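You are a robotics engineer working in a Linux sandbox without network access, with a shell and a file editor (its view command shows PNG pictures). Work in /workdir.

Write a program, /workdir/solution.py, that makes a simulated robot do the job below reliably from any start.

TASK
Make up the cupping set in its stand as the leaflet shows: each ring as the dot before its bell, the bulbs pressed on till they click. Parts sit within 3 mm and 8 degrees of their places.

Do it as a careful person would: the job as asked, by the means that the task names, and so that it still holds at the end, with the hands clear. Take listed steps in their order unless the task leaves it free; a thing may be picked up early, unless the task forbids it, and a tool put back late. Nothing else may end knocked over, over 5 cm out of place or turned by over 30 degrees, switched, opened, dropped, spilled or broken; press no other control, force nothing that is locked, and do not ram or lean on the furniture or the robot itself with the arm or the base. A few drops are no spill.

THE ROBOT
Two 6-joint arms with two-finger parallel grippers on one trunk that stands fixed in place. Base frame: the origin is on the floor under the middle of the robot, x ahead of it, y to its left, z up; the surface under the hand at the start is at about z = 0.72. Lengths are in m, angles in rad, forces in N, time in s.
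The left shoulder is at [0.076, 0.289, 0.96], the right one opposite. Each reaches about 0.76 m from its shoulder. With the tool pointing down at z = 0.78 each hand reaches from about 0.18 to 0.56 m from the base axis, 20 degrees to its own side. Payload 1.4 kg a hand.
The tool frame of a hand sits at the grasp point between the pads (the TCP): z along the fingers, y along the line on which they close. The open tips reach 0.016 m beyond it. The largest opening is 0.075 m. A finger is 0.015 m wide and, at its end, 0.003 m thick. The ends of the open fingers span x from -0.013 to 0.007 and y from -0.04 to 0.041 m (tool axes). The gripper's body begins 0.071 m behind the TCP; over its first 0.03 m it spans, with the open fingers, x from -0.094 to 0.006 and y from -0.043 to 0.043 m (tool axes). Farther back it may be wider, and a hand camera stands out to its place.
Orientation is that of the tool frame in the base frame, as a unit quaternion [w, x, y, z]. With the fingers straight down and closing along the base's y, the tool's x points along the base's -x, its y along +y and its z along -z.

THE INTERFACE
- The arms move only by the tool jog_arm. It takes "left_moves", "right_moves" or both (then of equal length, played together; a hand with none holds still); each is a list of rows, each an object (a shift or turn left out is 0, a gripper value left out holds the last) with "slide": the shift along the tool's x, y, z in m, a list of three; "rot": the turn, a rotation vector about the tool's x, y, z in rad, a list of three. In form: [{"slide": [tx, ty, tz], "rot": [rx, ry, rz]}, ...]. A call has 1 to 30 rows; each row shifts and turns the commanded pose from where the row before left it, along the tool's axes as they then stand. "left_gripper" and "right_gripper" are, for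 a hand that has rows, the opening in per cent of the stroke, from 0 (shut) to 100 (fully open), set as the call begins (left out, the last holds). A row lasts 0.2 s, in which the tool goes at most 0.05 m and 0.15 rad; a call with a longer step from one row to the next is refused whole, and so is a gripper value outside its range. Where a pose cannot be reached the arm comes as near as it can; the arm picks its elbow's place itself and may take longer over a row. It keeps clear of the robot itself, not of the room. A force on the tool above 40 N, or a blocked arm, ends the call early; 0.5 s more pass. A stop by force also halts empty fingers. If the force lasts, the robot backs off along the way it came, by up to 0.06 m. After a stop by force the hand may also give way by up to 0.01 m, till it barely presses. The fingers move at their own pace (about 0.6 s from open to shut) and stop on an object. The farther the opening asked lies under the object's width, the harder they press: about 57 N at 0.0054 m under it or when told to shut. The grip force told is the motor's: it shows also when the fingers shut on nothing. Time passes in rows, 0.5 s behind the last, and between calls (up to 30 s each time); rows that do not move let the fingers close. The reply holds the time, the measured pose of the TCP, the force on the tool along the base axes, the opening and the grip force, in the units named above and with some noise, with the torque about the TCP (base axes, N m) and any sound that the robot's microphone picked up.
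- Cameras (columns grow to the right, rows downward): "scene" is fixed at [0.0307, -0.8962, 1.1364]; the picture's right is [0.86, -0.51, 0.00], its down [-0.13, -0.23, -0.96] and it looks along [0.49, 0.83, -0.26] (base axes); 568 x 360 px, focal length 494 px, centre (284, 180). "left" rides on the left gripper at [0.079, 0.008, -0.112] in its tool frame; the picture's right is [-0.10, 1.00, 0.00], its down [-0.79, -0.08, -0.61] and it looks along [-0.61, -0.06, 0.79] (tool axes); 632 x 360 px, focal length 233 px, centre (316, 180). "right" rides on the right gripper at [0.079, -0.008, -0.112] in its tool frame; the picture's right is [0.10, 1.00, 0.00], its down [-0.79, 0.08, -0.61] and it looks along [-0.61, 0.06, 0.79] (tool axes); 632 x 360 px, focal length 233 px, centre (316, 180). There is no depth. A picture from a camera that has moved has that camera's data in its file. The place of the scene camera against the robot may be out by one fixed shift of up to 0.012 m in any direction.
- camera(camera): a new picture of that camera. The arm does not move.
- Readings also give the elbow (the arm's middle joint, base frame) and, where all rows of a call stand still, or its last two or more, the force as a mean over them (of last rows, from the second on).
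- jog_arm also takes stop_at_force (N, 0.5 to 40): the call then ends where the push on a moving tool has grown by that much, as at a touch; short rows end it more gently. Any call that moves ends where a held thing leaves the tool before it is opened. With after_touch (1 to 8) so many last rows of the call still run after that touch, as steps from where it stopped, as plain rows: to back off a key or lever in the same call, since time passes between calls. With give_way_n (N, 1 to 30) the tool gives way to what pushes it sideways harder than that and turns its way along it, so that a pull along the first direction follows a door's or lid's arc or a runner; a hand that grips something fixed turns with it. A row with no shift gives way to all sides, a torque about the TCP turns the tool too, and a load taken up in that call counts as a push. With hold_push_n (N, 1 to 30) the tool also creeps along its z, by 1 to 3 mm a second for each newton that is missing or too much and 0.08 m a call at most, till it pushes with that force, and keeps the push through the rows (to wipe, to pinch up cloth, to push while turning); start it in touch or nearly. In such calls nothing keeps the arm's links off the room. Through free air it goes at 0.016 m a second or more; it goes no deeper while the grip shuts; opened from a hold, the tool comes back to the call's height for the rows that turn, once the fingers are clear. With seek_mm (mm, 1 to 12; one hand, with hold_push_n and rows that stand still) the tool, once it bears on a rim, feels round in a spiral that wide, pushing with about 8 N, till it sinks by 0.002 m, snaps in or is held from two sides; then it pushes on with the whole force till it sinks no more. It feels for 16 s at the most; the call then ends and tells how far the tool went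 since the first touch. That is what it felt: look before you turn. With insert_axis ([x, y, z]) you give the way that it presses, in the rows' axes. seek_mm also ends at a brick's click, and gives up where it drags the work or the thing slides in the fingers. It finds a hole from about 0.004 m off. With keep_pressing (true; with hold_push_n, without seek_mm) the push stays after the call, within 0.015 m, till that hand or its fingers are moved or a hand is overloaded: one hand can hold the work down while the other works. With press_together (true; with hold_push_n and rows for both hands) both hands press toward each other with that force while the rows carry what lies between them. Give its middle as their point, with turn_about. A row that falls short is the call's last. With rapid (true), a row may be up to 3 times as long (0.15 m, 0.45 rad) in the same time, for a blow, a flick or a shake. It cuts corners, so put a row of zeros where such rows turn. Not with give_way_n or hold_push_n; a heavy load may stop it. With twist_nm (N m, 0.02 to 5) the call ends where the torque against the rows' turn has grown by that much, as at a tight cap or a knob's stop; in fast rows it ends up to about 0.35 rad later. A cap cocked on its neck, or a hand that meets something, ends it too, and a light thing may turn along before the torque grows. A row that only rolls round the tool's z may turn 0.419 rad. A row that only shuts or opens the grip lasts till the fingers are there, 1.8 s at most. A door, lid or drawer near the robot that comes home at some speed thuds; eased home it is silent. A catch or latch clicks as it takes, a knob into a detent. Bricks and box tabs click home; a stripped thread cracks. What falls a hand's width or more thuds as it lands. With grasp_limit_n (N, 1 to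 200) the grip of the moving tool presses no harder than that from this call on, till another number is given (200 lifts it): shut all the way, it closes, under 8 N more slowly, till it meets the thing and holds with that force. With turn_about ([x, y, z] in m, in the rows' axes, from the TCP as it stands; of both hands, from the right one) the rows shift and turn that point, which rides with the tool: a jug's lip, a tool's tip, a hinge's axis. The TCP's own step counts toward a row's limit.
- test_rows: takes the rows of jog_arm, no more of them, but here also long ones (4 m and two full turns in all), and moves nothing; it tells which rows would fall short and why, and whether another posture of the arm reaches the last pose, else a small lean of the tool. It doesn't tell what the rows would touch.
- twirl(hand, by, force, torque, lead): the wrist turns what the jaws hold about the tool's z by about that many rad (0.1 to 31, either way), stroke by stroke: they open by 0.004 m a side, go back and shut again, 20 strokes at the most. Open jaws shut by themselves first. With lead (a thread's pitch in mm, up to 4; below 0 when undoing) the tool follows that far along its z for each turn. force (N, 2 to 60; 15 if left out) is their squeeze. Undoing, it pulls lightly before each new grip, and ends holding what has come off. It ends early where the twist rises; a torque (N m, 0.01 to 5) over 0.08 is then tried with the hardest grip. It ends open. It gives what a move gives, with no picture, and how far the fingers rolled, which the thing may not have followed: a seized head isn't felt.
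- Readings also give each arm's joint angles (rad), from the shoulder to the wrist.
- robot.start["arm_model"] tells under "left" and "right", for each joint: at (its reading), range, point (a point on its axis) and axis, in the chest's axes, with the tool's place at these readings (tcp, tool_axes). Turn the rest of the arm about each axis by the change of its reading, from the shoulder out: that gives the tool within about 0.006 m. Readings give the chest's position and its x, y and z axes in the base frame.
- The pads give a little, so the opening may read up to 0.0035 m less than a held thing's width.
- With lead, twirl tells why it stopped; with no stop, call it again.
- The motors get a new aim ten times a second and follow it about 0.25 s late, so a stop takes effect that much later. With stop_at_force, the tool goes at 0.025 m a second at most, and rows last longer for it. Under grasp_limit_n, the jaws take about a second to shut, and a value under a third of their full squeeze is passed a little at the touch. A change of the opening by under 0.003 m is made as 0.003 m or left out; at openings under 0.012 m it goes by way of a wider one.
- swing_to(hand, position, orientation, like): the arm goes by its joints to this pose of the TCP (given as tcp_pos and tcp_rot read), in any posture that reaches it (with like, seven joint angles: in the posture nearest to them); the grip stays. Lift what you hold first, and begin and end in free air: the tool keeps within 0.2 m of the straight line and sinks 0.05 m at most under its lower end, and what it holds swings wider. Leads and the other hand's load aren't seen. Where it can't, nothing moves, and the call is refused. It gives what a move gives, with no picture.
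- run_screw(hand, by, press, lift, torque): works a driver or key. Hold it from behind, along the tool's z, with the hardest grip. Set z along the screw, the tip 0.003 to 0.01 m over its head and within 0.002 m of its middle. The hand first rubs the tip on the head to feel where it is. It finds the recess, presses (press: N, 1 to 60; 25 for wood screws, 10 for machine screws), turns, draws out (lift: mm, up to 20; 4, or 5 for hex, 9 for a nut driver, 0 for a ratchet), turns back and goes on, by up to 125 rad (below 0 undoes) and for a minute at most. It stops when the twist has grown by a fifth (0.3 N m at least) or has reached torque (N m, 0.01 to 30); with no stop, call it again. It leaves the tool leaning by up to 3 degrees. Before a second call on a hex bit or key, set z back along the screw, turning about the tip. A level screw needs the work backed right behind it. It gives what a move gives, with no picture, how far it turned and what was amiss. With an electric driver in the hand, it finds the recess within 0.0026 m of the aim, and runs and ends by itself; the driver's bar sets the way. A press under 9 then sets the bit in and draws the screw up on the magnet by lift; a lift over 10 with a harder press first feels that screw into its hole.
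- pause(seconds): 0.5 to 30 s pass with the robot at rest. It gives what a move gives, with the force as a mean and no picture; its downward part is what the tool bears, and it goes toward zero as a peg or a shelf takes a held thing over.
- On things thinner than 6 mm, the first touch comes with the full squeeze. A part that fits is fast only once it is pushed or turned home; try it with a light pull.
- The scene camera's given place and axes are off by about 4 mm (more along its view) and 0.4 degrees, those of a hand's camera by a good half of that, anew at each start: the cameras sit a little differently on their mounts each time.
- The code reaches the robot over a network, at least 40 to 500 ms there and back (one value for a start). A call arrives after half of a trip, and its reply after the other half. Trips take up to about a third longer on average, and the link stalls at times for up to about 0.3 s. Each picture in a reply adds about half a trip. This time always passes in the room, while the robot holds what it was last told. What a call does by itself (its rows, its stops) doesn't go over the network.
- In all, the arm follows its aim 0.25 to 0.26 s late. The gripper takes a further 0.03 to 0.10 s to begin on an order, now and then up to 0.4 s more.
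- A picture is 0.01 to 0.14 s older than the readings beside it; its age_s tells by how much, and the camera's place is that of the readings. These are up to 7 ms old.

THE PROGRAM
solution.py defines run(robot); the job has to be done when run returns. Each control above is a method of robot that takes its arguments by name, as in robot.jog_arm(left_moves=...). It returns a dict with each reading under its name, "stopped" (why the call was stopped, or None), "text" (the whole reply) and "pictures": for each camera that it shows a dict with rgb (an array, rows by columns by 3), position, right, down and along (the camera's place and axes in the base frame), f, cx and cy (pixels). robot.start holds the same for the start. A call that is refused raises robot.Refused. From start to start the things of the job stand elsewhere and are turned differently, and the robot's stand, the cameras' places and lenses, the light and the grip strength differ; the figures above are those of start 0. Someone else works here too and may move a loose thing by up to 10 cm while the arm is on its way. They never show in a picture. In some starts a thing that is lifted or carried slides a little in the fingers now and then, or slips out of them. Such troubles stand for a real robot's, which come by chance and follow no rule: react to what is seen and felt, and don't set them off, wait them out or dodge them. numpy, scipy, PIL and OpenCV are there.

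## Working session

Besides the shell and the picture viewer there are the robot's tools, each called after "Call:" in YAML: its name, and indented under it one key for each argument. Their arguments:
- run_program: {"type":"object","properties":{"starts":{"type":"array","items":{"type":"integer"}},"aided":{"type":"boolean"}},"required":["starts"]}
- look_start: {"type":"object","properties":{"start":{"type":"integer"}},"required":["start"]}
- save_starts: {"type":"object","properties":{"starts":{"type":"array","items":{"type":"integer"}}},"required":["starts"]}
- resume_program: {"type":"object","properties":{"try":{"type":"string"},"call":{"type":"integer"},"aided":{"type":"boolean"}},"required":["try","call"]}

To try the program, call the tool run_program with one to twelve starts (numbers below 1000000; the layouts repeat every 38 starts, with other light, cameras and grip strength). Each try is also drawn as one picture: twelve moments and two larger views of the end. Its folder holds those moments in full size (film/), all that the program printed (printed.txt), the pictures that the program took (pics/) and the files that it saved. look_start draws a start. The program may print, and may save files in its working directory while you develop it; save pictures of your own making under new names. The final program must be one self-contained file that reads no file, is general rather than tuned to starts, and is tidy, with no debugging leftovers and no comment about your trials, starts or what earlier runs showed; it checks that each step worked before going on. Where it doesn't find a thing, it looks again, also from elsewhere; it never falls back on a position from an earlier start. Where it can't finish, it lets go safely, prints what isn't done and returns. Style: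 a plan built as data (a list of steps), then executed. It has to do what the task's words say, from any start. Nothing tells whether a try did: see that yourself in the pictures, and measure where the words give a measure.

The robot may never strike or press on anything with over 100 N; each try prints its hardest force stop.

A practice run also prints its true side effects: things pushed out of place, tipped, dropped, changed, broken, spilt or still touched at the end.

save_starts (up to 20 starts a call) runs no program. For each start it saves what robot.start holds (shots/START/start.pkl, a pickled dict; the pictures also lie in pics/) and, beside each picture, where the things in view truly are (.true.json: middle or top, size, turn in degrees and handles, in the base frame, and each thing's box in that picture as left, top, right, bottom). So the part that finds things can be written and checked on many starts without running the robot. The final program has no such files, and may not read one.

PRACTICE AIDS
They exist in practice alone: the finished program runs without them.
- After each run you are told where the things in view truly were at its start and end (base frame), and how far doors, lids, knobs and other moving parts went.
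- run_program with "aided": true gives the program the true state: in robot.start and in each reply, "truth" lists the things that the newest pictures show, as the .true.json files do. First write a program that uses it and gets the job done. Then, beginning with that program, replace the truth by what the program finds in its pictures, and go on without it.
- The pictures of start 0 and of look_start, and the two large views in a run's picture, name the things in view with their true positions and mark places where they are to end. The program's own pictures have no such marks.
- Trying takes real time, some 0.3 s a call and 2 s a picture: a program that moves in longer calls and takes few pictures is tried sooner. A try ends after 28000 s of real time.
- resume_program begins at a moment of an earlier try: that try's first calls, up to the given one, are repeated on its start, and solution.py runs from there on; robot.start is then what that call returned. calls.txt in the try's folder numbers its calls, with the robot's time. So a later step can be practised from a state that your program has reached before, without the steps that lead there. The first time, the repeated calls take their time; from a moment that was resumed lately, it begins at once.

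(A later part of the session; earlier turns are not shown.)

```bash
cd /workdir && cat src/c_sight.py
```

```text
# ---------------------------------------------------------------- seeing the parts

# Colours as log(red / green), log(green / blue) and log(brightness), each against the board's.
PALETTE = {
    "pale": [(0, 0, 0), (.02, .03, -.4), (0, -.03, -.15), (-.07, -.08, .25), (-.03, -.06, .1), (.03, .04, -1)],
    "mat": [(-.13, .04, -.15), (-.17, .08, -.7), (-.07, .03, -.3)],
    "wood": [(.18, .2, -.1), (.23, .3, -.6), (.1, .14, 0), (.07, .22, .1)],
    "dark": [(-.02, -.08, -1.9)],
    "glass": [(-.09, -.06, -.3), (-.16, -.04, -.4), (-.08, -.06, -.7)],
    "pink": [(.33, -.13, -.2), (.37, -.07, -.8), (.2, -.14, .05)],
    "brown": [(.36, .27, -1.3), (.2, .1, -1.6), (.45, .4, -1.2)],
    "jade": [(-.35, .18, -.35), (-.29, .2, -1.1)],
    "yellow": [(.05, .6, -.2), (.12, .95, -.7), (.05, .55, -1), (-.05, .4, 0), (.12, .7, -1.6)],
    "green": [(-.5, .33, -.8), (-.7, .55, -1.2), (-.42, .33, -1.5)],
    "blue": [(-.42, -.52, -.7), (-.3, -.35, -1.2)],
    "purple": [(.25, -.62, -.8), (.12, -.38, -1.2)],
}
ALIKE = {"jade": ["green"], "green": ["jade"], "brown": ["dark"]}
COLOUR_LOW, COLOUR_STEP, COLOUR_CELLS = np.array([-.8, -.8, -2.2]), np.array([.012, .012, .1]), (120, 150, 28)
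LEAFLET_FOOT, LEAFLET_FACE = np.array([.172, 0, TABLE_Z]), unit(np.array([-.28, 0, .125]))


def level_grid(box, step, z=0.0):
    x, y = np.meshgrid(np.arange(box[0], box[1], step), np.arange(box[2], box[3], step), indexing="ij")
    return np.stack([x, y, 0 * x + z], -1)


def board_colour(view):
    points = level_grid(BOARD, .01, BOARD_Z).reshape(-1, 3)
    pixels = view.project(points)
    colours = view.sample(view.rgb, pixels)
    usable = view.open_at(pixels) & ~inside(STAND, in_frame(view.stand, points), .005) & ~view.behind_stand(points)
    usable &= colours.max(1) < 251
    return np.median(colours[usable], 0) if usable.sum() > 150 else None


def colour_tables():
    """For each look and each cell of colours: 1 where it clearly is this look, -1 where it clearly isn't."""
    cells = np.stack(np.meshgrid(*(np.arange(n) for n in COLOUR_CELLS), indexing="ij"), -1).reshape(-1, 3)
    colours = (COLOUR_LOW + cells * COLOUR_STEP).astype(np.float32)
    distances = {look: np.minimum.reduce([norm((colours - np.float32(c)) * np.float32((1, 1, .2))) for c in samples])
                 for look, samples in PALETTE.items()}
    tables = {}
    for look in PALETTE:
        own = [look] + ALIKE.get(look, [])
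        near = np.minimum.reduce([distances[n] for n in own])
        far = np.minimum.reduce([d for n, d in distances.items() if n not in own])
        tables[look] = np.clip(2.5 * (far - near) / (far + near + .02), -1, 1)
    return tables


COLOUR_TABLES = colour_tables()


def colour_features(rgb, white):
    logs = np.log(rgb + 5) - np.log(white + 5)
    return np.stack([logs[..., 0] - logs[..., 1], logs[..., 1] - logs[..., 2], logs.mean(-1)], -1)


def sort_colours(view, white):
    """Gives the view its pixels' colour cells, and the pictures in which glass shows."""
    cells = np.round((colour_features(view.rgb, np.float32(white)) - COLOUR_LOW) / COLOUR_STEP).astype(int)
    view.cells = np.ravel_multi_index(np.moveaxis(cells, -1, 0), COLOUR_CELLS, mode="clip").astype(np.int32)
    view.blueness = np.log(view.rgb + 10) @ np.float32((-1.6, 0, .6))
    # Glass before wood looks pale, so pale counts as glass where nothing pale is behind.
    pale, wood = np.zeros((2,) + view.hidden.shape, np.uint8)
    view.paint(pale, level_grid(BOARD, .0099, BOARD_Z).reshape(-1, 3), 3)
    view.paint(pale, level_grid((0, .3, -.4, .4), .02).reshape(-1, 3)[:, [0, 1, 0]] * (.447, 1, 1) + LEAFLET_FOOT, 3)
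    view.paint(wood, carry(view.stand, level_grid((-.064, .065, -.132, .133), .008, STAND_Z).reshape(-1, 3)), 0)
    glass = evidence(view, "glass")
    view.maps["glass"] = np.where(pale > wood, glass, np.maximum(glass, np.minimum(evidence(view, "pale"), .5)))


def evidence(view, look):
    if look not in view.maps:
        view.maps[look] = COLOUR_TABLES[look][view.cells]
    return view.maps[look]


def outline(shape, view, P):
    """Points on the outline of a part in a view, their pixels and the directions that cross it outwards."""
    def hull(skin):
        points = carry(P, skin)
        pixels = view.project(points)
        order = cv2.convexHull(pixels.astype(np.float32), returnPoints=False)[:, 0]
        return np.c_[skin[:, 2], points, pixels][np.r_[order, order[0]]]

    def along(corners):
        way = np.r_[0, np.cumsum(norm(np.diff(corners[:, 4:], axis=0)))]
        count = int(np.clip(way[-1] / 3, 12, 80))
        at = ((np.arange(count) + .5) * way[-1] / count + np.array([[0], [-1], [1]])) % way[-1]
        here, before, after = np.stack([np.interp(at, way, c) for c in corners.T], -1)
        return np.c_[here, unit(after[:, 4:] - before[:, 4:])[:, ::-1] * (1, -1)]

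    def outside(corners, edge):
        normals = unit(np.diff(corners[:, 4:], axis=0))[:, ::-1] * (1, -1)
        return (edge[:, 4:6] @ normals.T - np.sum(corners[1:, 4:] * normals, 1)).max(1)

    hulls, edges = [hull(skin) for skin in shape.skins], []
    for corners in hulls:
        edge = along(corners)
        for other in hulls:
            edge = edge if other is corners else edge[outside(other, edge) > 1.5]
        edges.append(edge)
    if shape.bore:
        mouths = [hull(shape.bore * circle(40) + z * UP) for z in (0, shape.height)]
        for corners, other in (mouths, mouths[::-1]):
            edge = along(corners)
            edges.append(edge[outside(other, edge) < -1.5] * (1, 1, 1, 1, 1, 1, -1, -1))
    edge = np.vstack(edges)
    for low, high in shape.blank:
        edge = edge[(edge[:, 0] < low) | (edge[:, 0] > high)]
    return edge[:, 1:4], edge[:, 4:6], edge[:, 6:]


def scale_at(view, point):
    """Pixels per metre at this point; 0 if it is out of sight."""
    depth = (point - view.camera[:3, 3]) @ view.camera[:3, 2]
    return view.f / depth if depth > .05 and np.all(abs(view.project(point) - view.centre) < view.size / 2) else 0


def contrasts(shape, view, P, shifts, hidden=None):
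    """For shifts of a part: the sum over its outline of how much it looks like an edge, and the share in sight."""
    points, _, normals = outline(shape, view, P)
    pixels = view.project(points + shifts[:, None])
    across = normals * scale_at(view, P[:3, 3] + P[:3, 2] * shape.height / 2) * .001
    seen = view.open_at(pixels, hidden) & ~view.behind_stand(points + .002 * UP)
    inner, outer = (5, 1.5) if shape.look == "glass" else (2, 2.5)
    inner, outer = pixels - inner * across, pixels + outer * across
    look = evidence(view, shape.look)
    values = (view.sample(look, inner) - view.sample(look, outer)) / 2
    if shape.look == "glass":
        values = values / 2 + np.clip(view.sample(view.blueness, inner) - view.sample(view.blueness, outer), -.3, .3) / .6
    return (values * seen).mean(1), seen.mean(1)


def edge_offsets(shape, view, pixels, normals, reach, scale):
    """How far outside the predicted outline the part's edge shows, in pixels, and where it does."""
    if shape.look == "glass":
        half = int(np.clip(round(.004 * scale), 2, 12))
        values = view.profiles(view.blueness, pixels, normals, reach + half / 2 - 1)
        sums = np.cumsum(np.pad(values, ((0, 0), (1, 0))), 1)
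        boxes = (sums[:, half:] - sums[:, :-half]) / half
        return strongest(boxes[:, :-half - 1] - boxes[:, half + 1:], reach, .06)
    values = view.profiles(evidence(view, shape.look), pixels, normals, reach)
    offsets, found = strongest(values[:, :-4] - values[:, 4:], reach, .35)
    values = view.profiles(view.rgb, pixels + offsets[:, None] * normals, normals, 2)
    change = unit(values[:, -2] - values[:, 3])[:, None]
    finer, sharp = strongest(np.sum((values[:, 5:-1] - values[:, 1:-5]) * change, 2), 1.5, 10)
    return offsets + finer * sharp, found


# Heights on a bell, and how far inside its outline the glass there begins to look blue.
GLASS_INSETS = np.array([(1, 6, 13, 19, 25, 40, 43, 57, 60), (.2, 2.9, 2.6, 1.9, 1.5, 1.2, .2, .2, .9)]) / 1000


def edge_equations(shape, view, P, reach, hidden):
    """Normal equations for the shift and turn of a part about its middle, from one view; and the edge counts."""
    middle = P[:3, 3] + P[:3, 2] * shape.height / 2
    scale = scale_at(view, middle)
    if not scale:
        return np.zeros((6, 6)), np.zeros(6), np.zeros(2)
    points, pixels, normals = outline(shape, view, P)
    seen = view.open_at(pixels, hidden) & ~view.behind_stand(points + .002 * UP)
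    if seen.sum() < 6:
        return np.zeros((6, 6)), np.zeros(6), np.zeros(2)
    points, pixels, normals = points[seen], pixels[seen], normals[seen]
    insets = np.interp(in_frame(P, points)[:, 2:], *GLASS_INSETS) * scale * (shape.look == "glass")
    offsets, found = edge_offsets(shape, view, pixels - insets * normals, normals, max(2, round(reach * scale)), scale)
    slopes = np.sum((view.project(points[:, None] + 1e-5 * np.eye(3)) - pixels[:, None]) * normals[:, None], 2) / 1e-5
    J = np.hstack([slopes, np.cross(points - middle, slopes), normals])
    spread = max(reach / 2.5, .001 if shape.look == "glass" else .0005) * scale + .3
    weights = found / (1 + (offsets / spread) ** 2) ** 2 / spread ** 2 / 2
    H, b = J.T @ (J * weights[:, None]), J.T @ (weights * offsets)
    gain = H[:6, 6:] @ inv(H[6:, 6:] + np.eye(2) / (view.blur * scale) ** 2)
    counts = np.sum(found & (abs(offsets) < spread)), len(offsets)
    return H[:6, :6] - gain @ H[6:, :6], b[:6] - gain @ b[6:], np.array(counts)


def lowest_gap(shape, P, stand):
    """The point of a part that is nearest to the ground, and its height over it."""
    points = carry(P, shape.skin)
    gaps = points[:, 2] - ground(points, stand)
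    return points[np.argmin(gaps)], gaps.min()


def fit_part(shape, start, sights, information, reaches, resting=False):
    """Fits a part's pose to its outline in (view, hidden) pairs.

    `information` tells how well the shift and turn about its middle are known at `start`. Returns the
    pose, the information on it, the number of edge points that fit and the number in sight."""
    P, total = start, np.zeros(6)
    for reach in reaches:
        middle = P[:3, 3] + P[:3, 2] * shape.height / 2
        H, b, counts = (sum(x) for x in zip(*[edge_equations(shape, v, P, reach, hidden) for v, hidden in sights]))
        if resting:
            point, gap = lowest_gap(shape, P, sights[-1][0].stand)
            J, weight = np.r_[UP, np.cross(point - middle, UP)], 1 / (.0005 ** 2 + gap ** 2)
            H, b = H + weight * np.outer(J, J), b - weight * J * gap
        change = np.linalg.solve(H + information, b - information @ total)
        P, total = moved(P, middle, change), total + change
    return P, H + information, *counts


def loose(shift, angle):
    return np.diag(np.repeat([shift, angle], 3) ** -2.0)


def resting_pose(shape, middle, R, stand):
    P = pose(R, middle - R[:, 2] * shape.height / 2)
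    under = carry(P, shape.skin)
    return shifted(P, UP * (ground(middle, stand) - under[:, 2].min()))


def level_around(spots, radius, stand):
    """Whether the ground is flat within this radius: no edge, peg or hole."""
    around = spots[..., None, :] + radius * circle(12)
    heights = ground(around, stand)
    return (np.ptp(heights, axis=-1) == 0) & np.all((heights < STAND_Z) & ~inside(PEGS, around), -1)


def fit_resting(shape, start, sights, reaches=(.008, .006, .005, .004, .003, .003, .002, .0015)):
    """The pose of a part on the ground and how well it matches. It leans only if that matches clearly better."""
    def fitted(start, information, resting):
        P, _, fitting, in_sight = fit_part(shape, start, sights, information, reaches, resting)
        return P, match(shape, P, sights, fitting, in_sight)

    stand = sights[-1][0].stand
    P, score = fitted(start, loose(.01, .3), True)
    if shape.bore and P[2, 2] < 0:
        P = P @ pose(turn(0, np.pi), UP * shape.height)
    tilt = angle_between(P[:3, 2], UP)
    if tilt > 50 * DEG:
        return P, score
    middle = carry(start if start[2, 2] > .99 else P, UP[None] * shape.height / 2)[0]
    upright = fitted(resting_pose(shape, middle, np.eye(3), stand), np.diag([1e4, 1e4, 1e10, 1e7, 1e7, 1e7]), False)
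    margin = .2 if tilt < 5 * DEG or level_around(middle, shape.radius + .004, stand) else .04
    return (P, score) if score > upright[1] + margin else upright


SEARCHED = (-.33, .17, -.42, .345)
LYING = [turn(2, yaw) @ turn(1, tilt) for tilt in (75 * DEG, 100 * DEG) for yaw in np.arange(0, 360, 30) * DEG]
LEANING = [turn(2, yaw) @ turn(1, tilt) for tilt in (30 * DEG, 90 * DEG) for yaw in np.arange(0, 360, 60) * DEG]


def spots(look, views, box, heights, count):
    """Places at which most views show this look, the clearest first."""
    cell = .004
    points = level_grid(box, cell)
    points[..., 2] = ground(points, views[-1].stand)
    points = points + np.multiply.outer(heights, UP)[:, None, None]
    total, weight = np.zeros(points.shape[:-1]), np.full(points.shape[:-1], .7)
    for view in views:
        pixels = view.project(points)
        seen = view.open_at(pixels) & ~view.behind_stand(points)
        total += seen * view.sample(evidence(view, look), pixels)
        weight += seen
    scores = np.array([cv2.blur(np.maximum(layer + .3, 0), (5, 5)) for layer in total / weight]).max(0)
    found = []
    for _ in range(count):
        best = np.unravel_index(np.argmax(scores), scores.shape)
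        if scores[best] < .15:
            break
        found.append(points[0][best] - heights[0] * UP)
        scores[norm(points[0][..., :2] - found[-1][:2]) < .03] = 0
    return found


def best_views(views, point, count):
    useful = [v for v in views if scale_at(v, point) and v.open_at(v.project(point))]
    return sorted(useful, key=lambda v: norm(v.camera[:3, 3] - point))[:count]


def likeliest_poses(shape, spot, views, count=3):
    """Resting poses near the spot that match the views best."""
    stand = views[-1].stand
    shifts = level_grid((-.015, .016, -.015, .016), .003).reshape(-1, 3)
    shifts[:, 2] = ground(spot + shifts, stand) - ground(spot, stand)
    tried = []
    for R in [np.eye(3)] + (LEANING if shape.bore else LYING):
        P = resting_pose(shape, spot, R, stand)
        values, shares = (sum(x) for x in zip(*[contrasts(shape, v, P, shifts) for v in views]))
        scores = values / (shares + .5)
        tried.append((scores.max() + .05 * (R[2, 2] == 1), shifted(P, shifts[np.argmax(scores)])))
    return [P for _, P in sorted(tried, key=lambda t: -t[0])[:count]]


def clarity(shape, P, sights):
    """How clearly a part shows at this pose: 1 at best, 0 for not at all; and in how many views."""
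    values, shares = (sum(x)[0] for x in zip(*[contrasts(shape, v, P, np.zeros((1, 3)), hidden) for v, hidden in sights]))
    return values / (shares + .3), shares


def match(shape, P, sights, fitting, in_sight):
    return (clarity(shape, P, sights)[0] + fitting / (in_sight + 5)) / 2


def masked(view, part, parts):
    """The view, with the pixels that the hand or other parts hide of this part."""
    hidden = view.hidden.copy()
    eye = view.camera[:3, 3]
    for other in parts:
        if other is not part and other.pose is not None:
            if other.shape.look == part.shape.look or norm(other.middle() - eye) < norm(part.middle() - eye):
                for skin in other.shape.skins:
                    view.paint(hidden, carry(other.pose, skin), 2)
    return view, hidden


def find_parts(lost, known, views, earlier=(), box=SEARCHED):
    """Gives poses to those of the lost parts that the views show clearly, where they were `earlier` or elsewhere."""
    finds = []
    for part in earlier:
        sights = [masked(v, part, known) for v in best_views(views, part.middle(), 5)]
        if sights:
            P, score = fit_resting(part.shape, part.pose, sights)
            finds.append((score, Part(part.shape, P)))
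    for look in {part.shape.look for part in lost}:
        shapes = {part.shape for part in lost if part.shape.look == look}
        count = sum(part.shape.look == look for part in lost + known) + 2
        for spot in spots(look, views, box, SPOT_HEIGHTS.get(look, (.006,)), count):
            near = best_views(views, spot + .01 * UP, 5)
            for shape in shapes if near else ():
                sights = [masked(v, Part(shape, pose(p=spot)), known) for v in near]
                for start in likeliest_poses(shape, spot, near):
                    P, score = fit_resting(shape, start, sights)
                    finds.append((score, Part(shape, P)))
    taken = list(known)
    for score, find in sorted(finds, key=lambda f: -f[0]):
        part = next((p for p in lost if p.shape is find.shape and p.pose is None), None)
        if part and score > CLEAR and all(o.shape.distance(o.pose, find.middle()) > .005 and
                                          find.shape.distance(find.pose, o.middle()) > .005 for o in taken):
            part.pose, part.score = find.pose, score
            taken.append(part)
    return finds


CLEAR = .2
SPOT_HEIGHTS = {"glass": (.016, .028), "pink": (.022,), "brown": (.005, .016, .058), "jade": (.016, .04)}
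```

```bash
cd /workdir && cat src/d_hand.py src/e_arm.py
```

```text
# ---------------------------------------------------------------- the hand

FULL_OPENING = .075
FINGER_FRONT = .0058
# A finger from its tip to its root, in the tool frame: z, thickness, x of its back edge.
FINGER = np.array([(15.5, 2.6, -4.8), (8, 4, -11.8), (0, 5.4, -18.6), (-10, 7.1, -24.7), (-20, 11, -31.2),
                   (-30, 15.2, -37.8), (-42, 22, -60), (-52, 29, -88), (-64, 36, -92)]) / 1000


def hand_outline(width):
    """Convex pieces of the hand, as its own camera sees them."""
    pieces = [np.array(list(itertools.product((-.094, .007), (-.05, .05), (-.06, -.10))))]
    for s, ends in itertools.product((-1, 1), (FINGER[:4], FINGER[3:6], FINGER[5:])):
        corners = [(x, y, z) for z, thick, back in ends
                   for x, y in ((FINGER_FRONT, 0), (FINGER_FRONT, thick), (back, 0), (back, .0025))]
        pieces.append((np.array(corners) + (0, width / 2, 0)) * (1, s, 1))
    return pieces


def hand_balls(width):
    """Balls that cover the hand: their middles in the tool frame, and their radii."""
    finger = []
    for z in np.array([15.5, 11, 5, -3, -12, -21, -30, -41, -52, -62]) / 1000:
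        thick, back = (np.interp(-z, -FINGER[:, 0], FINGER[:, k]) for k in (1, 2))
        inset = min(thick / 2, .007) if z < .015 else 0
        for x in np.linspace(FINGER_FRONT - inset, back + inset, 3 if z > -.035 else 5):
            across = {inset, thick - inset} if x > back / 2 else {inset}
            finger += [(x, width / 2 + y, z, inset) for y in across]
    body = [(x, y, -.078, .014) for x in np.linspace(-.084, -.004, 4) for y in (-.034, -.011, .011, .034)]
    body += [(-.044, 0, z, .034) for z in (-.115, -.145, -.175)]
    body += [(x, 0, -.122, .012) for x in (0, .02, .04, .06)] + [(.087, y, -.121, .021) for y in (-.007, .007)]
    balls = np.vstack([finger, np.array(finger) * (1, -1, 1, 1), body])
    return balls[:, :3], balls[:, 3]


def finger_edges(width):
    """Points on the outline of the open fingers, with the directions along it and out of it."""
    z, thick, back = FINGER[:6].T
    outer, inner = np.c_[0 * z + FINGER_FRONT, thick, z], np.c_[back, 0 * z, z]
    tip = np.array([(FINGER_FRONT, 0, z[0])])
    found = []
    for line, out in ((outer, (0, 1, 0)), (np.vstack([tip, inner]), (0, -1, 0)), (np.vstack([tip, outer[:1]]), UP)):
        for s, (a, b), share in itertools.product((-1, 1), zip(line, line[1:]), (.125, .375, .625, .875)):
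            found.append(np.array([a + share * (b - a) + (0, width / 2, 0), unit(b - a), out]) * (1, s, 1))
    return np.swapaxes(found, 0, 1)


def fit_fingers(sightings, mount):
    """The camera's pose in the frame of the fingers, from (view, width) of the empty, open hand."""
    x = np.zeros(6)
    for reach in (10, 7, 4, 3, 2):
        camera, edges = from_twist(x) @ mount, []
        for view, width in sightings:
            points, along, out = finger_edges(width)
            pixels, normals = view.across(points, along, out, camera)
            light = view.rgb.max(2)
            values = view.profiles(light, pixels, normals, reach)
            dark = values[:, :-4]
            offsets, roughly = strongest((values[:, 4:] - dark) / (dark + 40) * (dark < 130), reach, .3)
            pixels = pixels + offsets[:, None] * normals
            values = view.profiles(light, pixels, normals, 2)
            offsets, found = strongest(values[:, 4:] - values[:, :-4], 2, 25)
            edges.append(np.hstack([points, normals, pixels + offsets[:, None] * normals])[roughly & found])
        points, normals, seen = np.split(np.vstack(edges), (3, 5), 1)
        x, _, _ = robust_fit(lambda v: np.sum((view.project(points, from_twist(v) @ mount) - seen) * normals, 1),
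                             x, np.diag(np.repeat([.0023, .004], 3) ** -2), reach / 3, 2)
    return from_twist(x) @ mount



def settled_pose(shape, P, sight, tool, grip, width):
    """A part's pose once the fingers have shut on it. They centre it, and squash and turn a bulb a little."""
    P = shifted(P, -tool[:3, 1] * in_frame(tool, carry(P, grip[None])[0])[1])
    if shape is not BULB:
        return P
    squashed = tool @ np.diag([1, min(1, (width + .002) / (2 * shape.radius)), 1, 1]) @ inv(tool) @ P
    lever = P[:3, 2] * shape.height / 2 - P[:3, :3] @ grip
    turns = .09 * np.hstack([np.cross(np.eye(3), lever), np.eye(3)])
    spread = np.diag(np.repeat([.0004, .005], 3) ** 2) + turns.T @ turns
    return fit_part(shape, squashed, [sight], inv(spread), (.003, .003, .002, .0015))[0] @ inv(squashed) @ P


def grain(view):
    """The strength and the direction of the edge at each pixel. Its angle is doubled, so either side may be darker."""
    if "grain" not in view.maps:
        logs = np.log(view.rgb + 15)
        x, y = (cv2.Sobel(logs, cv2.CV_32F, *order) / 8 for order in ((1, 0), (0, 1)))
        directions = np.stack([x * x - y * y, 2 * x * y], -1).sum(2)
        view.maps["grain"] = directions / ((x * x + y * y).sum(2)[..., None] + .04 ** 2)
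    return view.maps["grain"]


def marks_on(shape, P, view, hidden):
    """Edges that the view shows on a part: rows of a point in the part's frame and the grain there."""
    corners = view.project(carry(P, shape.skin))
    pixels = np.argwhere((hidden == 0) & (norm(grain(view)) > .3))[:, ::-1] + .5
    pixels = pixels[np.all((pixels > corners.min(0) - 2) & (pixels < corners.max(0) + 2), 1)]
    rays = unit(np.c_[(pixels - view.centre) / view.f, np.ones(len(pixels))]) @ view.camera[:3, :3].T
    eye = view.camera[:3, 3]
    points = eye + rays[:, None] * (norm(Part(shape, P).middle() - eye) + np.arange(-.05, .05, .001))[:, None]
    gaps = np.maximum(shape.distance(P, points), 0)
    points = points[np.arange(len(gaps)), np.argmin(gaps, 1)]
    marks = np.c_[in_frame(P, points), view.sample(grain(view), pixels)][gaps.min(1) < .0012]
    return marks[::len(marks) // 300 + 1]


def slipped_pose(P, marks, view, hidden, pivot, axis, ways):
    """The pose of a held part by its marks. It may have slid one of these ways, and turned about the pads' axis."""
    lengths = np.r_[0, np.arange(.002, .0151, .001)]
    slides = (unit(ways - np.outer(ways @ axis, axis))[:, None] * lengths[:, None]).reshape(-1, 3)
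    marks = marks[view.open_at(view.project(carry(P, marks[:, :3])), hidden)]
    options = []
    for angle in np.arange(-30, 31, 2.5):
        turned = moved(P, pivot, np.r_[0, 0, 0, axis * angle * DEG])
        seen = view.sample(grain(view), view.project(carry(turned, marks[:, :3]) + slides[:, None]))
        likeness = np.sum(seen * marks[:, 3:], (1, 2)) / (np.sum(marks[:, 3:] ** 2) + 30)
        scores = likeness - 5 * norm(slides) - .003 * abs(angle) - .04 * (norm(slides) + abs(angle) > 0)
        options.append((shifted(turned, slides[np.argmax(scores)]), scores.max()))
    return max(options, key=lambda option: option[1])

# ---------------------------------------------------------------- an arm and where it truly is

SIDES = {"left": 1, "right": -1}
MOUNTS = {"left": from_twist((.07941, .00773, -.11245, -.4967, -.54725, 1.60191)),
          "right": from_twist((.07934, -.00782, -.11152, -.53367, -.48385, 1.41544))}

# The faults of an arm: shift and turn of its base, joint offsets, shift and turn of the camera on
# the hand, sag per torque and play of each joint, and how far it falls short when stretched.
# Their usual values and their spreads:
FAULT_USUAL = np.r_[np.zeros(18), 0, .0005, .0005, .008, .024, 0, .0019, .0002, .0002, .0002, .0005, .0004, 0]
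FAULT_SPREAD = np.r_[.05, .05, .008, .015, .02, .08, 1e-4, .015, .015, .045, .03, .05, [.0025] * 3, [.003] * 3,
                     1e-5, .0004, .0007, .001, .004, 1e-5, .0004, .0003, .0003, .0003, .0005, .0005, .1]
SHORTFALL = np.array([0, -.55, 1, -.5, 0, 0])
PLAY_WIDTH = .002
# The robot's own body in the frame of an arm's chain, and a few balls that stand for the hand.
PEDESTAL, PEDESTAL_Z, COLUMN = (-1, .115, -1, 1), -.085, .06
HAND_BULK = np.array([(87, 0, -121, 25), (-44, 0, -150, 34), (-84, 0, -78, 35), (0, 0, 0, 40), (-44, 0, -210, 34)]) / 1000
FLEX = np.diag(np.repeat([.003, .015], 3) ** 2)  # what a push on the hand adds to the covariance of its pose


def stretch(q):
    return np.maximum(0, -.72 - q[..., 2:3])


def unmodelled(q):
    """The covariance of what the faults leave unexplained of the camera's pose."""
    return np.diag(np.repeat([.00045 + .005 * stretch(q)[0], .0008 + .008 * stretch(q)[0]], 3) ** 2)


CLICK = "snap"  # what the microphone tells of a bulb that goes home


class Setback(Exception):
    """Something went otherwise than planned, so the robot has to look again."""


class Arm:
    """Moves one arm, and learns from pictures of the stand how its readings differ from the truth."""

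    def __init__(self, robot, side):
        self.robot, self.side = robot, side
        self.home = pose(p=(.06, .3 * SIDES[side], .96))
        self.base = None  # the chain's base in the world frame, once the stand has been found
        self.faults, self.doubt = FAULT_USUAL.copy(), np.diag(FAULT_SPREAD ** 2)
        self.sightings = []
        self.last_fix = None
        self.hand_eye = MOUNTS[side]  # the camera in the frame of the fingers
        self.play, self.lead, self.q = np.zeros(6), np.zeros(6), None
        self.white = None
        self.read(robot.start)
        self.command = forward(self.q)
        self.clicked = False

    def read(self, reply):
        s = SIDES[self.side]
        q = np.array(reply[self.side + "_joint angles"])[[0, 1, 3, 4, 5, 6]]
        q = (q - np.array([0, 0, 1, 1, 1, 0]) * np.pi / 2) * (-s, 1, 1, 1, s, s)
        self.refine(q, pose(forward(q)[:3, :3], reply[self.side + "_tcp_pos"] - self.home[:3, 3]))
        self.width = reply[self.side + "_width"]
        self.reply = reply

    def refine(self, q, reading):
        """Takes the joint angles near `q` that give this reading of the tool's pose."""
        for _ in range(2):
            J = jacobian(q)
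            q = q + np.linalg.solve(J.T @ J + 1e-5 * np.eye(6), J.T @ difference(reading, forward(q)))
        if self.q is not None:
            self.play = np.clip(self.play + (q - self.q) / PLAY_WIDTH, -1, 1)
        self.q = q

    # -- the model

    def camera_by_model(self, faults, q, play, torques):
        true_q = q + faults[6:12] + faults[18:24] * torques - faults[24:30] * play + faults[30] * stretch(q) * SHORTFALL
        return self.base @ from_twist(faults[:6]) @ forward(true_q) @ from_twist(faults[12:18]) @ MOUNTS[self.side]

    def fix(self, q):
        """What the last picture showed beyond the model; it fades with the distance from there."""
        if self.last_fix is None:
            return np.eye(4)
        return from_twist(self.last_fix[1] * np.exp(-(norm(q - self.last_fix[0]) / .4) ** 2))

    def camera(self):
        return self.camera_by_model(self.faults, self.q, self.play, weight_torques(self.q)) @ self.fix(self.q)

    def tool(self):
        return self.camera() @ inv(self.hand_eye)

    def tool_at(self, q):
        return self.camera_by_model(self.faults, q, 0, weight_torques(q)) @ inv(self.hand_eye)

    def joints_for(self, tools):
        """The joint readings at which the fingers truly have these poses; NaN where out of reach."""
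        flange = self.hand_eye @ inv(from_twist(self.faults[12:18]) @ MOUNTS[self.side])
        true_q = backward(inv(self.base @ from_twist(self.faults[:6])) @ tools @ flange)
        q = true_q - self.faults[6:12] - self.faults[18:24] * weight_torques(true_q)
        return q - self.faults[30] / (1 - self.faults[30]) * stretch(q) * SHORTFALL

    def slack(self, q):
        """How far the joints stay from their ends, the elbow from being stretched and the hand from the robot."""
        both = np.stack([q, q + self.faults[6:12]])
        ends = np.minimum(both - LOW, HIGH - both).min((0, -1))
        points = carry(forward(q), HAND_BULK[:, :3])
        body = np.minimum(box_distance(PEDESTAL, PEDESTAL_Z, points), norm(points[..., :2]) - COLUMN) - HAND_BULK[:, 3]
        return np.nan_to_num(np.minimum.reduce([ends, (both[..., 2].min(0) + 1.1) / 2, 5 * body.min(-1)]), nan=-1)

    def misfits(self, faults, sightings):
        q, play, torques, seen = (np.array([s[k] for s in sightings]) for k in range(4))
        T = inv(seen) @ self.camera_by_model(faults, q, play, torques)
        return np.hstack([T[:, :3, 3], Rotation.from_matrix(T[:, :3, :3]).as_rotvec()])

    def slopes(self, sightings):
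        now = self.misfits(self.faults, sightings)
        changed = [self.misfits(self.faults + 1e-6 * e, sightings) for e in np.eye(len(self.faults))]
        return now, np.moveaxis(np.array(changed) - now, 0, -1) / 1e-6

    def learn(self):
        for _ in range(2):
            misfit, J = self.slopes(self.sightings)
            W = np.array([s[4] for s in self.sightings])
            W = W / (1 + np.einsum("ni,nij,nj->n", misfit, W, misfit) / 30)[:, None, None] if _ else W
            H = np.einsum("nia,nij,njb->ab", J, W, J) + np.diag(FAULT_SPREAD ** -2)
            pull = np.einsum("nia,nij,nj->a", J, W, misfit) + (self.faults - FAULT_USUAL) / FAULT_SPREAD ** 2
            self.doubt = inv(H)
            self.faults = self.faults - self.doubt @ pull

    def picture(self, stand):
        reply = self.robot.camera(camera=self.side)
        picture = reply["pictures"][self.side]
        self.clicked |= CLICK in reply["text"]
        axes = Rotation.from_matrix(np.array([picture[k] for k in ("right", "down", "along")]).T).as_matrix()
        given = pose(axes, picture["position"])
        self.refine(self.q, inv(self.home) @ given @ inv(MOUNTS[self.side]))
        view = View(picture, self.hand_eye, stand)
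        for piece in hand_outline(self.width):
            view.paint(view.hidden, piece, 4)
        view.camera = given if self.base is None else self.camera()
        return view

    def find_stand(self, view):
        """Looks for the stand all over the first picture, and so places the arm in the world."""
        given, spread = view.camera, np.diag(np.repeat([.03, .06], 3) ** 2)
        guesses = stand_candidates(view, (.53, 0), np.arange(-20, 21, 5) * DEG, np.arange(-.1, .11, .05))
        seen = max((track_stand(view, guess, spread, (14, 10, 7, 4, 2, 2)) for guess in guesses), key=lambda s: s.fitting)
        if not seen.good() or seen.fitting < 150:
            return False
        offset = seen.camera @ inv(given)
        level = turn(2, np.arctan2(offset[1, 0], offset[0, 0]))
        self.base = pose(level, (seen.camera[:3, 3] - level @ given[:3, 3]) * (1, 1, 0)) @ self.home
        self.take_sighting(view, seen, spread, None)
        return True

    def locate(self, view, hidden, touching):
        """Corrects the view's poses, and the arm's model, by the edges of the stand and the board in it.

        Where they aren't as expected, either the stand has slid or the model is worse than thought."""
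        state = (self.q, self.play, weight_torques(self.q))
        guess = self.camera_by_model(self.faults, *state)
        J = self.slopes([state + (guess,)])[1][0]
        usual = J @ self.doubt @ J.T + unmodelled(self.q) + FLEX * touching
        explanations = []
        for penalty, spread, slide in ((0, usual, 1e-6), (10, usual, .008), (15, 25 * usual, 1e-6)):
            blur = 1.5 * view.f * ((np.sqrt(np.trace(spread[:3, :3])) + slide) / .25 + np.sqrt(np.trace(spread[3:, 3:])))
            seen = track_stand(view, guess, spread, [r for r in (14, 10, 7, 5) if r < blur] + [3, 2], hidden, slide=slide)
            change = to_twist(inv(guess) @ seen.camera)
            score = seen.fitting - change @ np.linalg.solve(spread, change) / 2 - penalty
            explanations.append((score * seen.good(), seen))
            if touching or score > seen.in_sight * .9 - 10:
                break
        seen = max(explanations, key=lambda e: e[0])[1]
        self.last_fix = None
        if seen.good() and touching:
            self.last_fix = self.q, to_twist(inv(guess) @ seen.camera)
        elif seen.good():
            self.take_sighting(view, seen, usual, hidden)
        view.camera = self.camera()
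        return seen

    def take_sighting(self, view, seen, spread, hidden):
        seen = track_stand(view, seen.camera, 400 * spread, (2,), hidden, seen.stand)
        weight = inv(inv(seen.information + 1e-6 * inv(spread)) + unmodelled(self.q))
        self.sightings = self.sightings[:10] + self.sightings[10:][-50:]
        self.sightings.append((self.q, self.play, weight_torques(self.q), seen.camera, weight))
        self.learn()
        self.last_fix = self.q, unmodelled(self.q) @ weight @ to_twist(inv(self.camera()) @ seen.camera)
        view.camera, view.stand = self.camera(), seen.stand

    # -- moves

    def jog(self, commands, step=.045, opening=None, rest=0, **options):
        """Leads the commanded pose through these poses, as far as the arm can follow."""
        rows = []
        for goal in commands:
            v = to_twist(inv(self.command) @ goal)
            count = int(max(norm(v[:3]) / step, norm(v[3:]) / min(.14, 4 * step))) + 1
            path = [self.command @ from_twist(v * k / count) for k in range(count + 1)]
            moves = [to_twist(inv(a) @ b) for a, b in zip(path, path[1:])]
            rows += [{"slide": m[:3].tolist(), "rot": m[3:].tolist()} for m in moves]
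            self.command = goal
        rows += [{"slide": [0, 0, 0]}] * rest
        if opening is not None:
            options[self.side + "_gripper"] = float(np.clip(opening / FULL_OPENING, 0, 1) * 100)
        for first in range(0, len(rows), 30):
            self.read(self.robot.jog_arm(**{self.side + "_moves": rows[first:first + 30]}, **options))
            self.clicked |= CLICK in self.reply["text"]
            if self.reply["stopped"] or "out of reach" in self.reply["text"]:
                stopped = self.reply["stopped"]
                self.stay()
                if stopped:
                    raise Setback(stopped)
                break

    def stay(self):
        """Commands the pose that the arm has come to, so that the command is known again after a stop."""
        self.command, self.lead = forward(self.q), np.zeros(6)
        at, turned, joints = (list(self.reply[self.side + key]) for key in ("_tcp_pos", "_tcp_rot", "_joint angles"))
        with contextlib.suppress(self.robot.Refused):
            self.read(self.robot.swing_to(hand=self.side, position=at, orientation=turned, like=joints))

    def travel(self, path, **options):
        """Moves through these joint angles."""
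        self.lead = np.zeros(6)
        self.jog(forward(path[1:]), **options)

    def aim_for(self, goal):
        q = self.q + self.joints_for(goal) - self.joints_for(self.tool())
        if np.isnan(q).any() or norm(self.miss(goal)) > .09:
            raise Setback("a pose is out of reach")
        return q

    def led(self, q):
        T = forward(q)
        return moved(T, T[:3, 3], self.lead)

    def edge_to(self, goal, gain=.6, **options):
        """A short straight move of the fingers to a true pose. It learns by how much the arm trails."""
        q = self.aim_for(goal)
        self.jog([self.led(q)], **options)
        limit = np.repeat([.012, .04], 3)
        self.lead = np.clip(self.lead + gain * difference(forward(q), forward(self.q)), -limit, limit)

    def miss(self, goal, point=np.zeros(3)):
        """How far a point that rides with the fingers is from where this pose has it."""
        return carry(goal, point[None])[0] - carry(self.tool(), point[None])[0]

    def settle(self, goal, sideways, upright, point=np.zeros(3), tries=10):
        for _ in range(tries):
            miss = self.miss(goal, point)
            if norm(miss[:2]) < sideways and abs(miss[2]) < upright:
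                break
            self.edge_to(goal)

    def leaning(self, q, push, point=np.zeros(3)):
        """The joint command under which the soft arm stays at q and pushes with this force at a point of the hand."""
        frames = chain(q)
        at = carry(frames[-1], point[None])[..., 0, :]
        torques = np.stack([np.sum(np.cross(at - F[..., :3, 3], push) * F[..., :3, a], -1)
                            for F, a in zip(frames, JOINT_AXES)], -1)
        return q + torques * (1 / STIFFNESS + self.faults[18:24])
```

```bash
cd /workdir && cat src/f_plan.py src/h_steps.py
```

```text
# ---------------------------------------------------------------- room for the hand

DISH, DISH_Z = (-.16, .08, .345, .6), TABLE_Z + .055
SOCKET, SOCKET_Z = (.101, .123, .179, .201), BOARD_Z + .012


class World:
    def __init__(self):
        self.stand = np.eye(4)
        self.parts = []
        self.mishaps = []  # arms, and poses of their fingers at which something went wrong

    def but(self, *parts):
        """A copy without these parts."""
        world = copy.copy(self)
        world.parts = [p for p in self.parts if p.pose is not None and p not in parts]
        return world

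    def where(self, place):
        return self.stand @ place.pose if place.depth else place.pose

    def floor_distance(self, points):
        return np.minimum.reduce([points[..., 2] - TABLE_Z, box_distance(BOARD, BOARD_Z, points),
                                  box_distance(SOCKET, SOCKET_Z, points),
                                  box_distance(STAND, STAND_Z, in_frame(self.stand, points))])

    def thing_distance(self, points):
        gaps = np.minimum((points - LEAFLET_FOOT) @ LEAFLET_FACE, box_distance(DISH, DISH_Z, points))
        for part in self.but().parts:
            near = np.all(abs(points - part.middle()) < .085, -1)
            gaps[near] = np.minimum(gaps[near], part.shape.distance(part.pose, points[near]))
        return gaps

    def room(self, tools, balls):
        """The least gap between the balls of a hand at these poses and anything else.

        The heights of the table, board and stand are known so well that the fingertips may come nearer to them."""
        points, radii = carry(tools, balls[0]), balls[1]
        floor = self.floor_distance(points) - radii
        floor = np.where(radii < .005, floor * 4, floor)
        return np.minimum(floor, self.thing_distance(points) - radii).min(-1)


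# ---------------------------------------------------------------- choosing how to take a part

SPINS = pose(turn(2, np.arange(0, 360, 7.5) * DEG))
TILTS = np.arange(-105, 106, 5) * DEG
DEPTHS = (.004, .007, .009, .011, .0125)  # of the grip along the fingers, beyond the TCP
FINGER_GAP = .006
LIFT = .035
HARDEST_PUSH = 38
MOST_GIVE = .24  # how far the command may lie from the tool before the arm counts as blocked
TIP, BEYOND = 7 * DEG, .004  # how a part lands at a hole
AWKWARD = 3.5  # from this cost on, a detour is looked for


@dataclass(eq=False)
class Hold:
    """A way to hold a part: the pose of the fingers and the point between them in its frame, and their opening."""
    tool: np.ndarray
    grip: np.ndarray
    width: float
    cost: float


@dataclass(eq=False)
class Transfer:
    part: Part
    place: Place
    arm: Arm
    hold: Hold
    take: np.ndarray  # poses of the fingers
    leave: np.ndarray
    cost: float


def opening_for(width):
    return min(width + 2 * FINGER_GAP, FULL_OPENING)


@functools.cache
def holds_of(shape):
    holds = []
    for height, radius, dislike in shape.grips:
        grip, width = UP * height / 1000, 2 * radius / 1000
        points, radii = hand_balls(width + .003)
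        for tilt in TILTS:
            tools = tool_pose(grip, 0, tilt) @ pose(p=-np.outer(DEPTHS, UP))
            free = (shape.distance(np.eye(4), carry(tools, points)) - radii).min(1) > .0007
            holds += [Hold(tools[k], grip, width, dislike + 60 * DEPTHS[k]) for k in np.flatnonzero(free)]
    return holds


def towards_camera(tools):
    """The level direction in the plane of the fingers that points to the camera's side."""
    return np.cross(UP, unit(tools[..., :3, 1] * (1, 1, 0)))


def tipped(tools, foot, beyond):
    """The fingers' poses turned about a part's foot, so that its low edge is on the camera's side, and moved away."""
    back = towards_camera(tools)
    R = Rotation.from_rotvec(TIP * np.cross(UP, back)).as_matrix()
    return pose(R, foot - R @ foot - beyond * back) @ tools


def reach(world, arm, place, holds, wanted=None, pressing=False):
    """For each hold of a part in this place, the best pose of the fingers and what it costs (inf: none)."""
    P = world.where(place)
    tools = P @ SPINS @ np.array([h.tool for h in holds])[:, None]
    costs = np.full(tools.shape[:2], np.inf)
    which = np.nonzero((tools[..., 2, 2] < -.1) & (True if wanted is None else wanted[:, None]))
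    q = arm.joints_for(tools[which])
    slack = arm.slack(q)
    which, q, slack = tuple(w[slack > .02] for w in which), q[slack > .02], slack[slack > .02]
    if not len(q):
        return tools[:, 0], costs[:, 0]
    on_way = [shifted(tools[which], UP * rise) for rise in (0, .015, LIFT)]
    if place.hole:
        on_way.append(shifted(tipped(tools[which], P[:3, 3], BEYOND), UP * (place.depth + .002)))
    for poses in on_way[2:]:
        slack = np.minimum(slack, arm.slack(arm.joints_for(poses)) + .01)
    cost = np.zeros(len(q))
    if pressing:
        command = arm.leaning(q, -HARDEST_PUSH * UP)
        slack = np.minimum(slack, arm.slack(command) + .01)
        cost += 40 * np.maximum(0, norm(forward(command)[:, :3, 3] - forward(q)[:, :3, 3]) - MOST_GIVE + .03)
    for T in (T for other, T in world.mishaps if other is arm):
        cost += 2 * np.exp(-np.sum(((tools[which] - T) / (.5, .5, .5, .04)) ** 2, (1, 2)))
    widths, room = np.array([h.width for h in holds])[which[0]], np.ones(len(q))
    for width, poses in itertools.product(set(widths), on_way):
        chosen = (widths == width) & (slack > .02) & (room > .002)
        room[chosen] = np.minimum(room[chosen], world.room(poses[chosen], hand_balls(opening_for(width))))
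    lean = np.arccos(-tools[which][:, 2, 2])
    cost += (np.maximum(0, 1 - room / .012) ** 2 * 3 + np.maximum(0, 1 - slack / .15) ** 2 * 2
             + lean ** 2 + .3 * q[:, 4] ** 2 + .1 * q[:, 5] ** 2 + 4 * np.maximum(0, -.6 - q[:, 2]))
    costs[which] = np.where((slack > .02) & (room > .002), cost, np.inf)
    best = np.arange(len(holds)), np.argmin(costs, 1)
    return tools[best], costs[best]


def transfers(world, arms, part, places):
    """The best way to bring the part to each of the places in one go."""
    holds, world = holds_of(part.shape), world.but(part)
    options = [[] for _ in places]
    for arm in arms:
        takes, take_costs = reach(world, arm, Place(part.pose), holds)
        for place, found in zip(places, options):
            leaves, costs = reach(world, arm, place, holds, np.isfinite(take_costs))
            costs = costs + take_costs + [h.cost for h in holds]
            k = np.argmin(costs)
            found.append(Transfer(part, place, arm, holds[k], takes[k], leaves[k], costs[k]))
    return [min(found, key=lambda t: t.cost) for found in options]


def pressing_move(world, arms, part):
    """The best way to hold a part that sits in its place, to press it home."""
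    holds, options = holds_of(part.shape), []
    for arm in arms:
        tools, costs = reach(world.but(part), arm, part.place, holds, pressing=True)
        options += [Transfer(part, part.place, arm, h, T, T, cost + h.cost) for h, T, cost in zip(holds, tools, costs)]
    return min(options, key=lambda t: t.cost)


def free_places(world, shape, R, near, count):
    """Some flat and roomy places on the ground for a part turned by R."""
    spots = level_grid((-.24, .07, -.22, .221), .02).reshape(-1, 3)
    spots[:, 2] = ground(spots, world.stand)
    flat = level_around(spots, .035 if R[2, 2] < .9 else shape.radius + .008, world.stand)
    lifted = spots + .02 * UP
    room = np.minimum(world.thing_distance(lifted), box_distance(STAND, 1, in_frame(world.stand, lifted)))
    costs = np.where(flat & (room > shape.radius + .02), norm(spots - near) - 4 * np.minimum(room, .07), np.inf)
    places = []
    while len(places) < count and np.isfinite(costs.min()):
        spot = spots[np.argmin(costs)]
        places.append(Place(resting_pose(shape, spot, R, world.stand)))
        costs[norm(spots - spot) < .08] = np.inf
    return places


def detour(world, later, arms, part, place):
    """The best way to a place by way of the ground: its first leg, and the cost of both.

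    The second leg is made in the world as it is `later`."""
    stops = free_places(world.but(part), part.shape, np.eye(3), part.middle(), 7)
    if part.pose[2, 2] < .5 and not part.shape.bore:
        for yaw in np.arange(0, 360, 60) * DEG:
            stops += free_places(world.but(part), part.shape, turn(2, yaw) @ part.pose[:3, :3], part.middle(), 3)
    best = None, np.inf
    for first in sorted(transfers(world, arms, part, stops), key=lambda t: t.cost):
        if first.cost + .5 < best[1]:
            cost = first.cost + transfers(later.but(part), arms, Part(part.shape, first.place.pose), [place])[0].cost
            best = min(best, (first, cost), key=lambda b: b[1])
    return best


def easier_move(world, arms, direct):
    """A move to make instead of an awkward one: the part by way of the ground, or a neighbour out of the way."""
    part, options = direct.part, [(direct, direct.cost - 1)]
    options.append(detour(world, world, arms, part, direct.place))
    for other in world.but(part).parts:
        if not other.place and norm(other.middle() - part.middle()) < .13:
            then = transfers(world.but(other), arms, part, [direct.place])[0].cost
            if then < direct.cost - 2:
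                stops = free_places(world.but(other), other.shape, np.eye(3), other.middle(), 7)
                options += [(t, t.cost + then) for t in transfers(world, arms, other, stops)
                            if norm(t.place.pose[:3, 3] - part.middle()) > .1]
    return min(options, key=lambda o: o[1])[0]


def raised(arm, q, height):
    """Joint angles with the fingers near where q has them, but at least at this height."""
    T = arm.tool_at(q)
    outward = unit((T[:3, 3] - arm.base[:3, 3]) * (1, 1, 0))
    leans, pulls = (a.ravel() for a in np.meshgrid(np.arange(0, 50, 5) * DEG, np.arange(0, .08, .01)))
    turns = Rotation.from_rotvec(np.outer(leans, np.cross(outward, UP))).as_matrix()
    options = arm.joints_for(pose(turns @ T[:3, :3], T[:3, 3] + UP * max(0, height - T[2, 3]) - np.outer(pulls, outward)))
    costs = np.where(arm.slack(options) > .03, leans + 10 * pulls, np.inf)
    return options[np.argmin(costs)] if np.isfinite(costs.min()) else q


def joint_path(waypoints):
    path = [waypoints[0]]
    for a, b in zip(waypoints, waypoints[1:]):
        path.extend(np.linspace(a, b, int(abs(b - a).max() / .06) + 2)[1:])


def route(world, arm, goal, balls):
    """Joint angles that lead from where the arm is to `goal`, no higher than the things between need."""
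    best = None
    for height in (0, .80, .84, .87, .90, .93, .97):
        path = joint_path([arm.q, raised(arm, arm.q, height), raised(arm, goal, height), goal])
        tools = arm.tool_at(path)
        from_ends = np.minimum(norm(tools[:, :3, 3] - tools[0, :3, 3]), norm(tools[:, :3, 3] - tools[-1, :3, 3]))
        room = world.room(tools, balls)
        spare = (room - np.minimum(.02, min(room[0], room[-1]) - .002 + .25 * from_ends)).min()
        if best is None or spare > best[0]:
            best = spare, path
        if spare >= 0:
            break
    return best[1]


def viewpoint(world, arm, point, seen_from=(), lowest=0.0):
    """Joint angles from which the hand's camera sees the point well, and not as it did from `seen_from`."""
    outward = point - arm.base[:3, 3]
    grid = np.meshgrid(np.arange(-75, 76, 15) * DEG, np.arange(-25, 56, 8) * DEG, (.17, .2, .23, .26, .3, .34))
    sideways, tilts, distances = (a.ravel() for a in grid)
    tools = tool_pose((0, 0, 0), np.arctan2(outward[1], outward[0]) + sideways, tilts)
    sight = tools[:, :3, :3] @ unit(np.array([-.33, 0, 1]))
    tools = shifted(tools, point - distances[:, None] * sight - tools[:, :3, :3] @ arm.hand_eye[:3, 3])
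    q, balls = arm.joints_for(tools), hand_balls(FULL_OPENING)
    costs = 6 * distances + (np.arccos(-sight[:, 2]) - .35) ** 2 + .15 * sideways ** 2
    for place in seen_from:
        costs += 2 * np.maximum(0, 1 - angle_between(sight, point - place) / .6)
    usable = (arm.slack(q) > .05) & (carry(tools, balls[0])[..., 2].min(1) > lowest)
    usable[usable] = world.room(tools[usable], balls) > .02
    return q[usable][np.argmin(costs[usable])] if usable.any() else None


# ---------------------------------------------------------------- the plan

RING_HEIGHT, BULB_HEIGHT = .040, .0505  # over the bell's foot
MOST_MOVES, MOST_SETBACKS = 60, 10


@dataclass(eq=False)
class Step:
    """Put a part of this shape in this place, or press it home there. A stage's steps may be taken in any order."""
    stage: int
    action: str
    name: str
    shape: Shape
    place: Place

    def part(self, world):
        return next((part for part in world.parts if part.place is self.place), None)

    def done(self, world):
        part = self.part(world)
        return part is not None and (part.clicked or self.action == "put")


def ring_order(views):
    """For each seat, the ring that has the colour of its dot."""
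    scores = np.zeros((4, 4))
    for view, (i, y), (k, ring) in itertools.product(views, enumerate(SEAT_Y), enumerate(RINGS)):
        pixels = view.project(carry(view.stand, (DOT_X, y, STAND_Z) + .002 * circle(6)))
        scores[i, k] += np.mean(view.sample(evidence(view, ring.look), pixels) * view.open_at(pixels))
    return [RINGS[k] for k in linear_sum_assignment(-scores)[1]]


def make_plan(rings):
    def in_hole(x, y, depth):
        return Place(pose(p=(x, y, STAND_Z - depth)), depth, hole=True)

    def on_bell(bell, y, height):
        return Place(pose(p=(SEAT_X, y, STAND_Z - SEAT_DEPTH + height)), bell.height - height)

    plan = [Step(1, "put", "the oil bottle in its hole", BOTTLE, in_hole(*BOTTLE_HOLE[:2], .016)),
            Step(2, "put", "the mushroom in its hole", MUSHROOM, in_hole(*MUSHROOM_HOLE[:2], .015))]
    for bell, ring, y in zip(BELLS, rings, SEAT_Y):
        top = on_bell(bell, y, BULB_HEIGHT)
        plan += [Step(3, "put", f"the {bell.name} in its seat", bell, in_hole(SEAT_X, y, SEAT_DEPTH)),
                 Step(4, "put", f"the {ring.name} on the {bell.name}", ring, on_bell(bell, y, RING_HEIGHT)),
                 Step(5, "put", f"a bulb on the {bell.name}", BULB, top),
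                 Step(6, "press", f"the bulb on the {bell.name} till it clicks", BULB, top)]
    return sorted(plan, key=lambda step: step.stage)


def early_move(world, arms, steps):
    """A move to make first, if the bottle or the mushroom in their holes would bar the way to a later part."""
    later = world.but()
    for step in steps:
        part = next((p for p in later.parts if p.shape is step.shape and not p.place), None)
        if step.stage > 3 or not part:
            continue
        if step.stage > 1 and part.middle()[0] > STAND[0]:
            then = transfers(later, arms, part, [step.place])[0].cost
            if then > AWKWARD:
                first, cost = detour(world, later, arms, part, step.place)
                if cost < then - .5:
                    return first
        if step.stage < 3:
            later.parts = later.but(part).parts + [Part(part.shape, world.where(step.place), step.place)]
    return None


def putting_move(world, arms, steps):
    """The move that does the easiest of these steps, or makes it easier."""
    parts = [p for p in world.but().parts if not p.place and any(p.shape is step.shape for step in steps)]
    options, costs = {}, np.full((len(parts), len(steps)), 1000.0)
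    for i, part in enumerate(parts):
        fitting = [k for k, step in enumerate(steps) if step.shape is part.shape]
        for k, transfer in zip(fitting, transfers(world, arms, part, [steps[k].place for k in fitting])):
            options[i, k], costs[i, k] = transfer, min(transfer.cost, 20)
    pairs = [pair for pair in zip(*linear_sum_assignment(costs)) if pair in options]
    if not pairs:
        raise Setback(f"the {steps[0].shape.name} can't be found")
    pair = min(pairs, key=lambda pair: costs[pair])
    return options[pair] if costs[pair] < AWKWARD else easier_move(world, arms, options[pair])


def next_move(worker, left):
    """What to do next about the steps that are left, and how."""
    world, arms = worker.world, worker.arms
    steps = [step for step in left if step.stage == left[0].stage]
    if steps[0].action == "press":
        moves = [pressing_move(world, arms, step.part(world)) for step in steps]
        action, transfer = worker.press, min(moves, key=lambda t: t.cost + 2 * (t.arm is not worker.arm))
    else:
        early = early_move(world, arms, left) if steps[0].stage < 3 else None
        action, transfer = worker.move, early or putting_move(world, arms, steps)
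    if not np.isfinite(transfer.cost):
        raise Setback(f"the {transfer.part.shape.name} can't be reached")
    return action, transfer


def execute(worker, plan):
    """Works through the plan. After a setback the hand is freed and everything is looked at anew."""
    world, setbacks, upset = worker.world, 0, False
    for _ in range(MOST_MOVES):
        transfer = None
        try:
            if upset:
                worker.free_hand()
                worker.take_stock()
                upset = False
            left = [step for step in plan if not step.done(world)]
            if not left:
                break
            action, transfer = next_move(worker, left)
            action(transfer)
        except (Setback, worker.arm.robot.Refused) as setback:
            note("SETBACK", str(setback))
            if transfer:
                world.mishaps.append((transfer.arm, transfer.leave if worker.held else transfer.take))
            setbacks, upset = setbacks + 1, True
            if setbacks > MOST_SETBACKS:
                break
    if upset:
        worker.free_hand()


def run(robot):
    worker = Worker(robot)
    worker.world.parts = [Part(shape) for shape in [BOTTLE, MUSHROOM] + BELLS + RINGS + [BULB] * 4]
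    plan = make_plan(ring_order(worker.take_stock()))
    execute(worker, plan)
    worker.go(worker.rest(worker.arm))
    for step in plan:
        if not step.done(worker.world):
            print("not done:", step.action, step.name)
```

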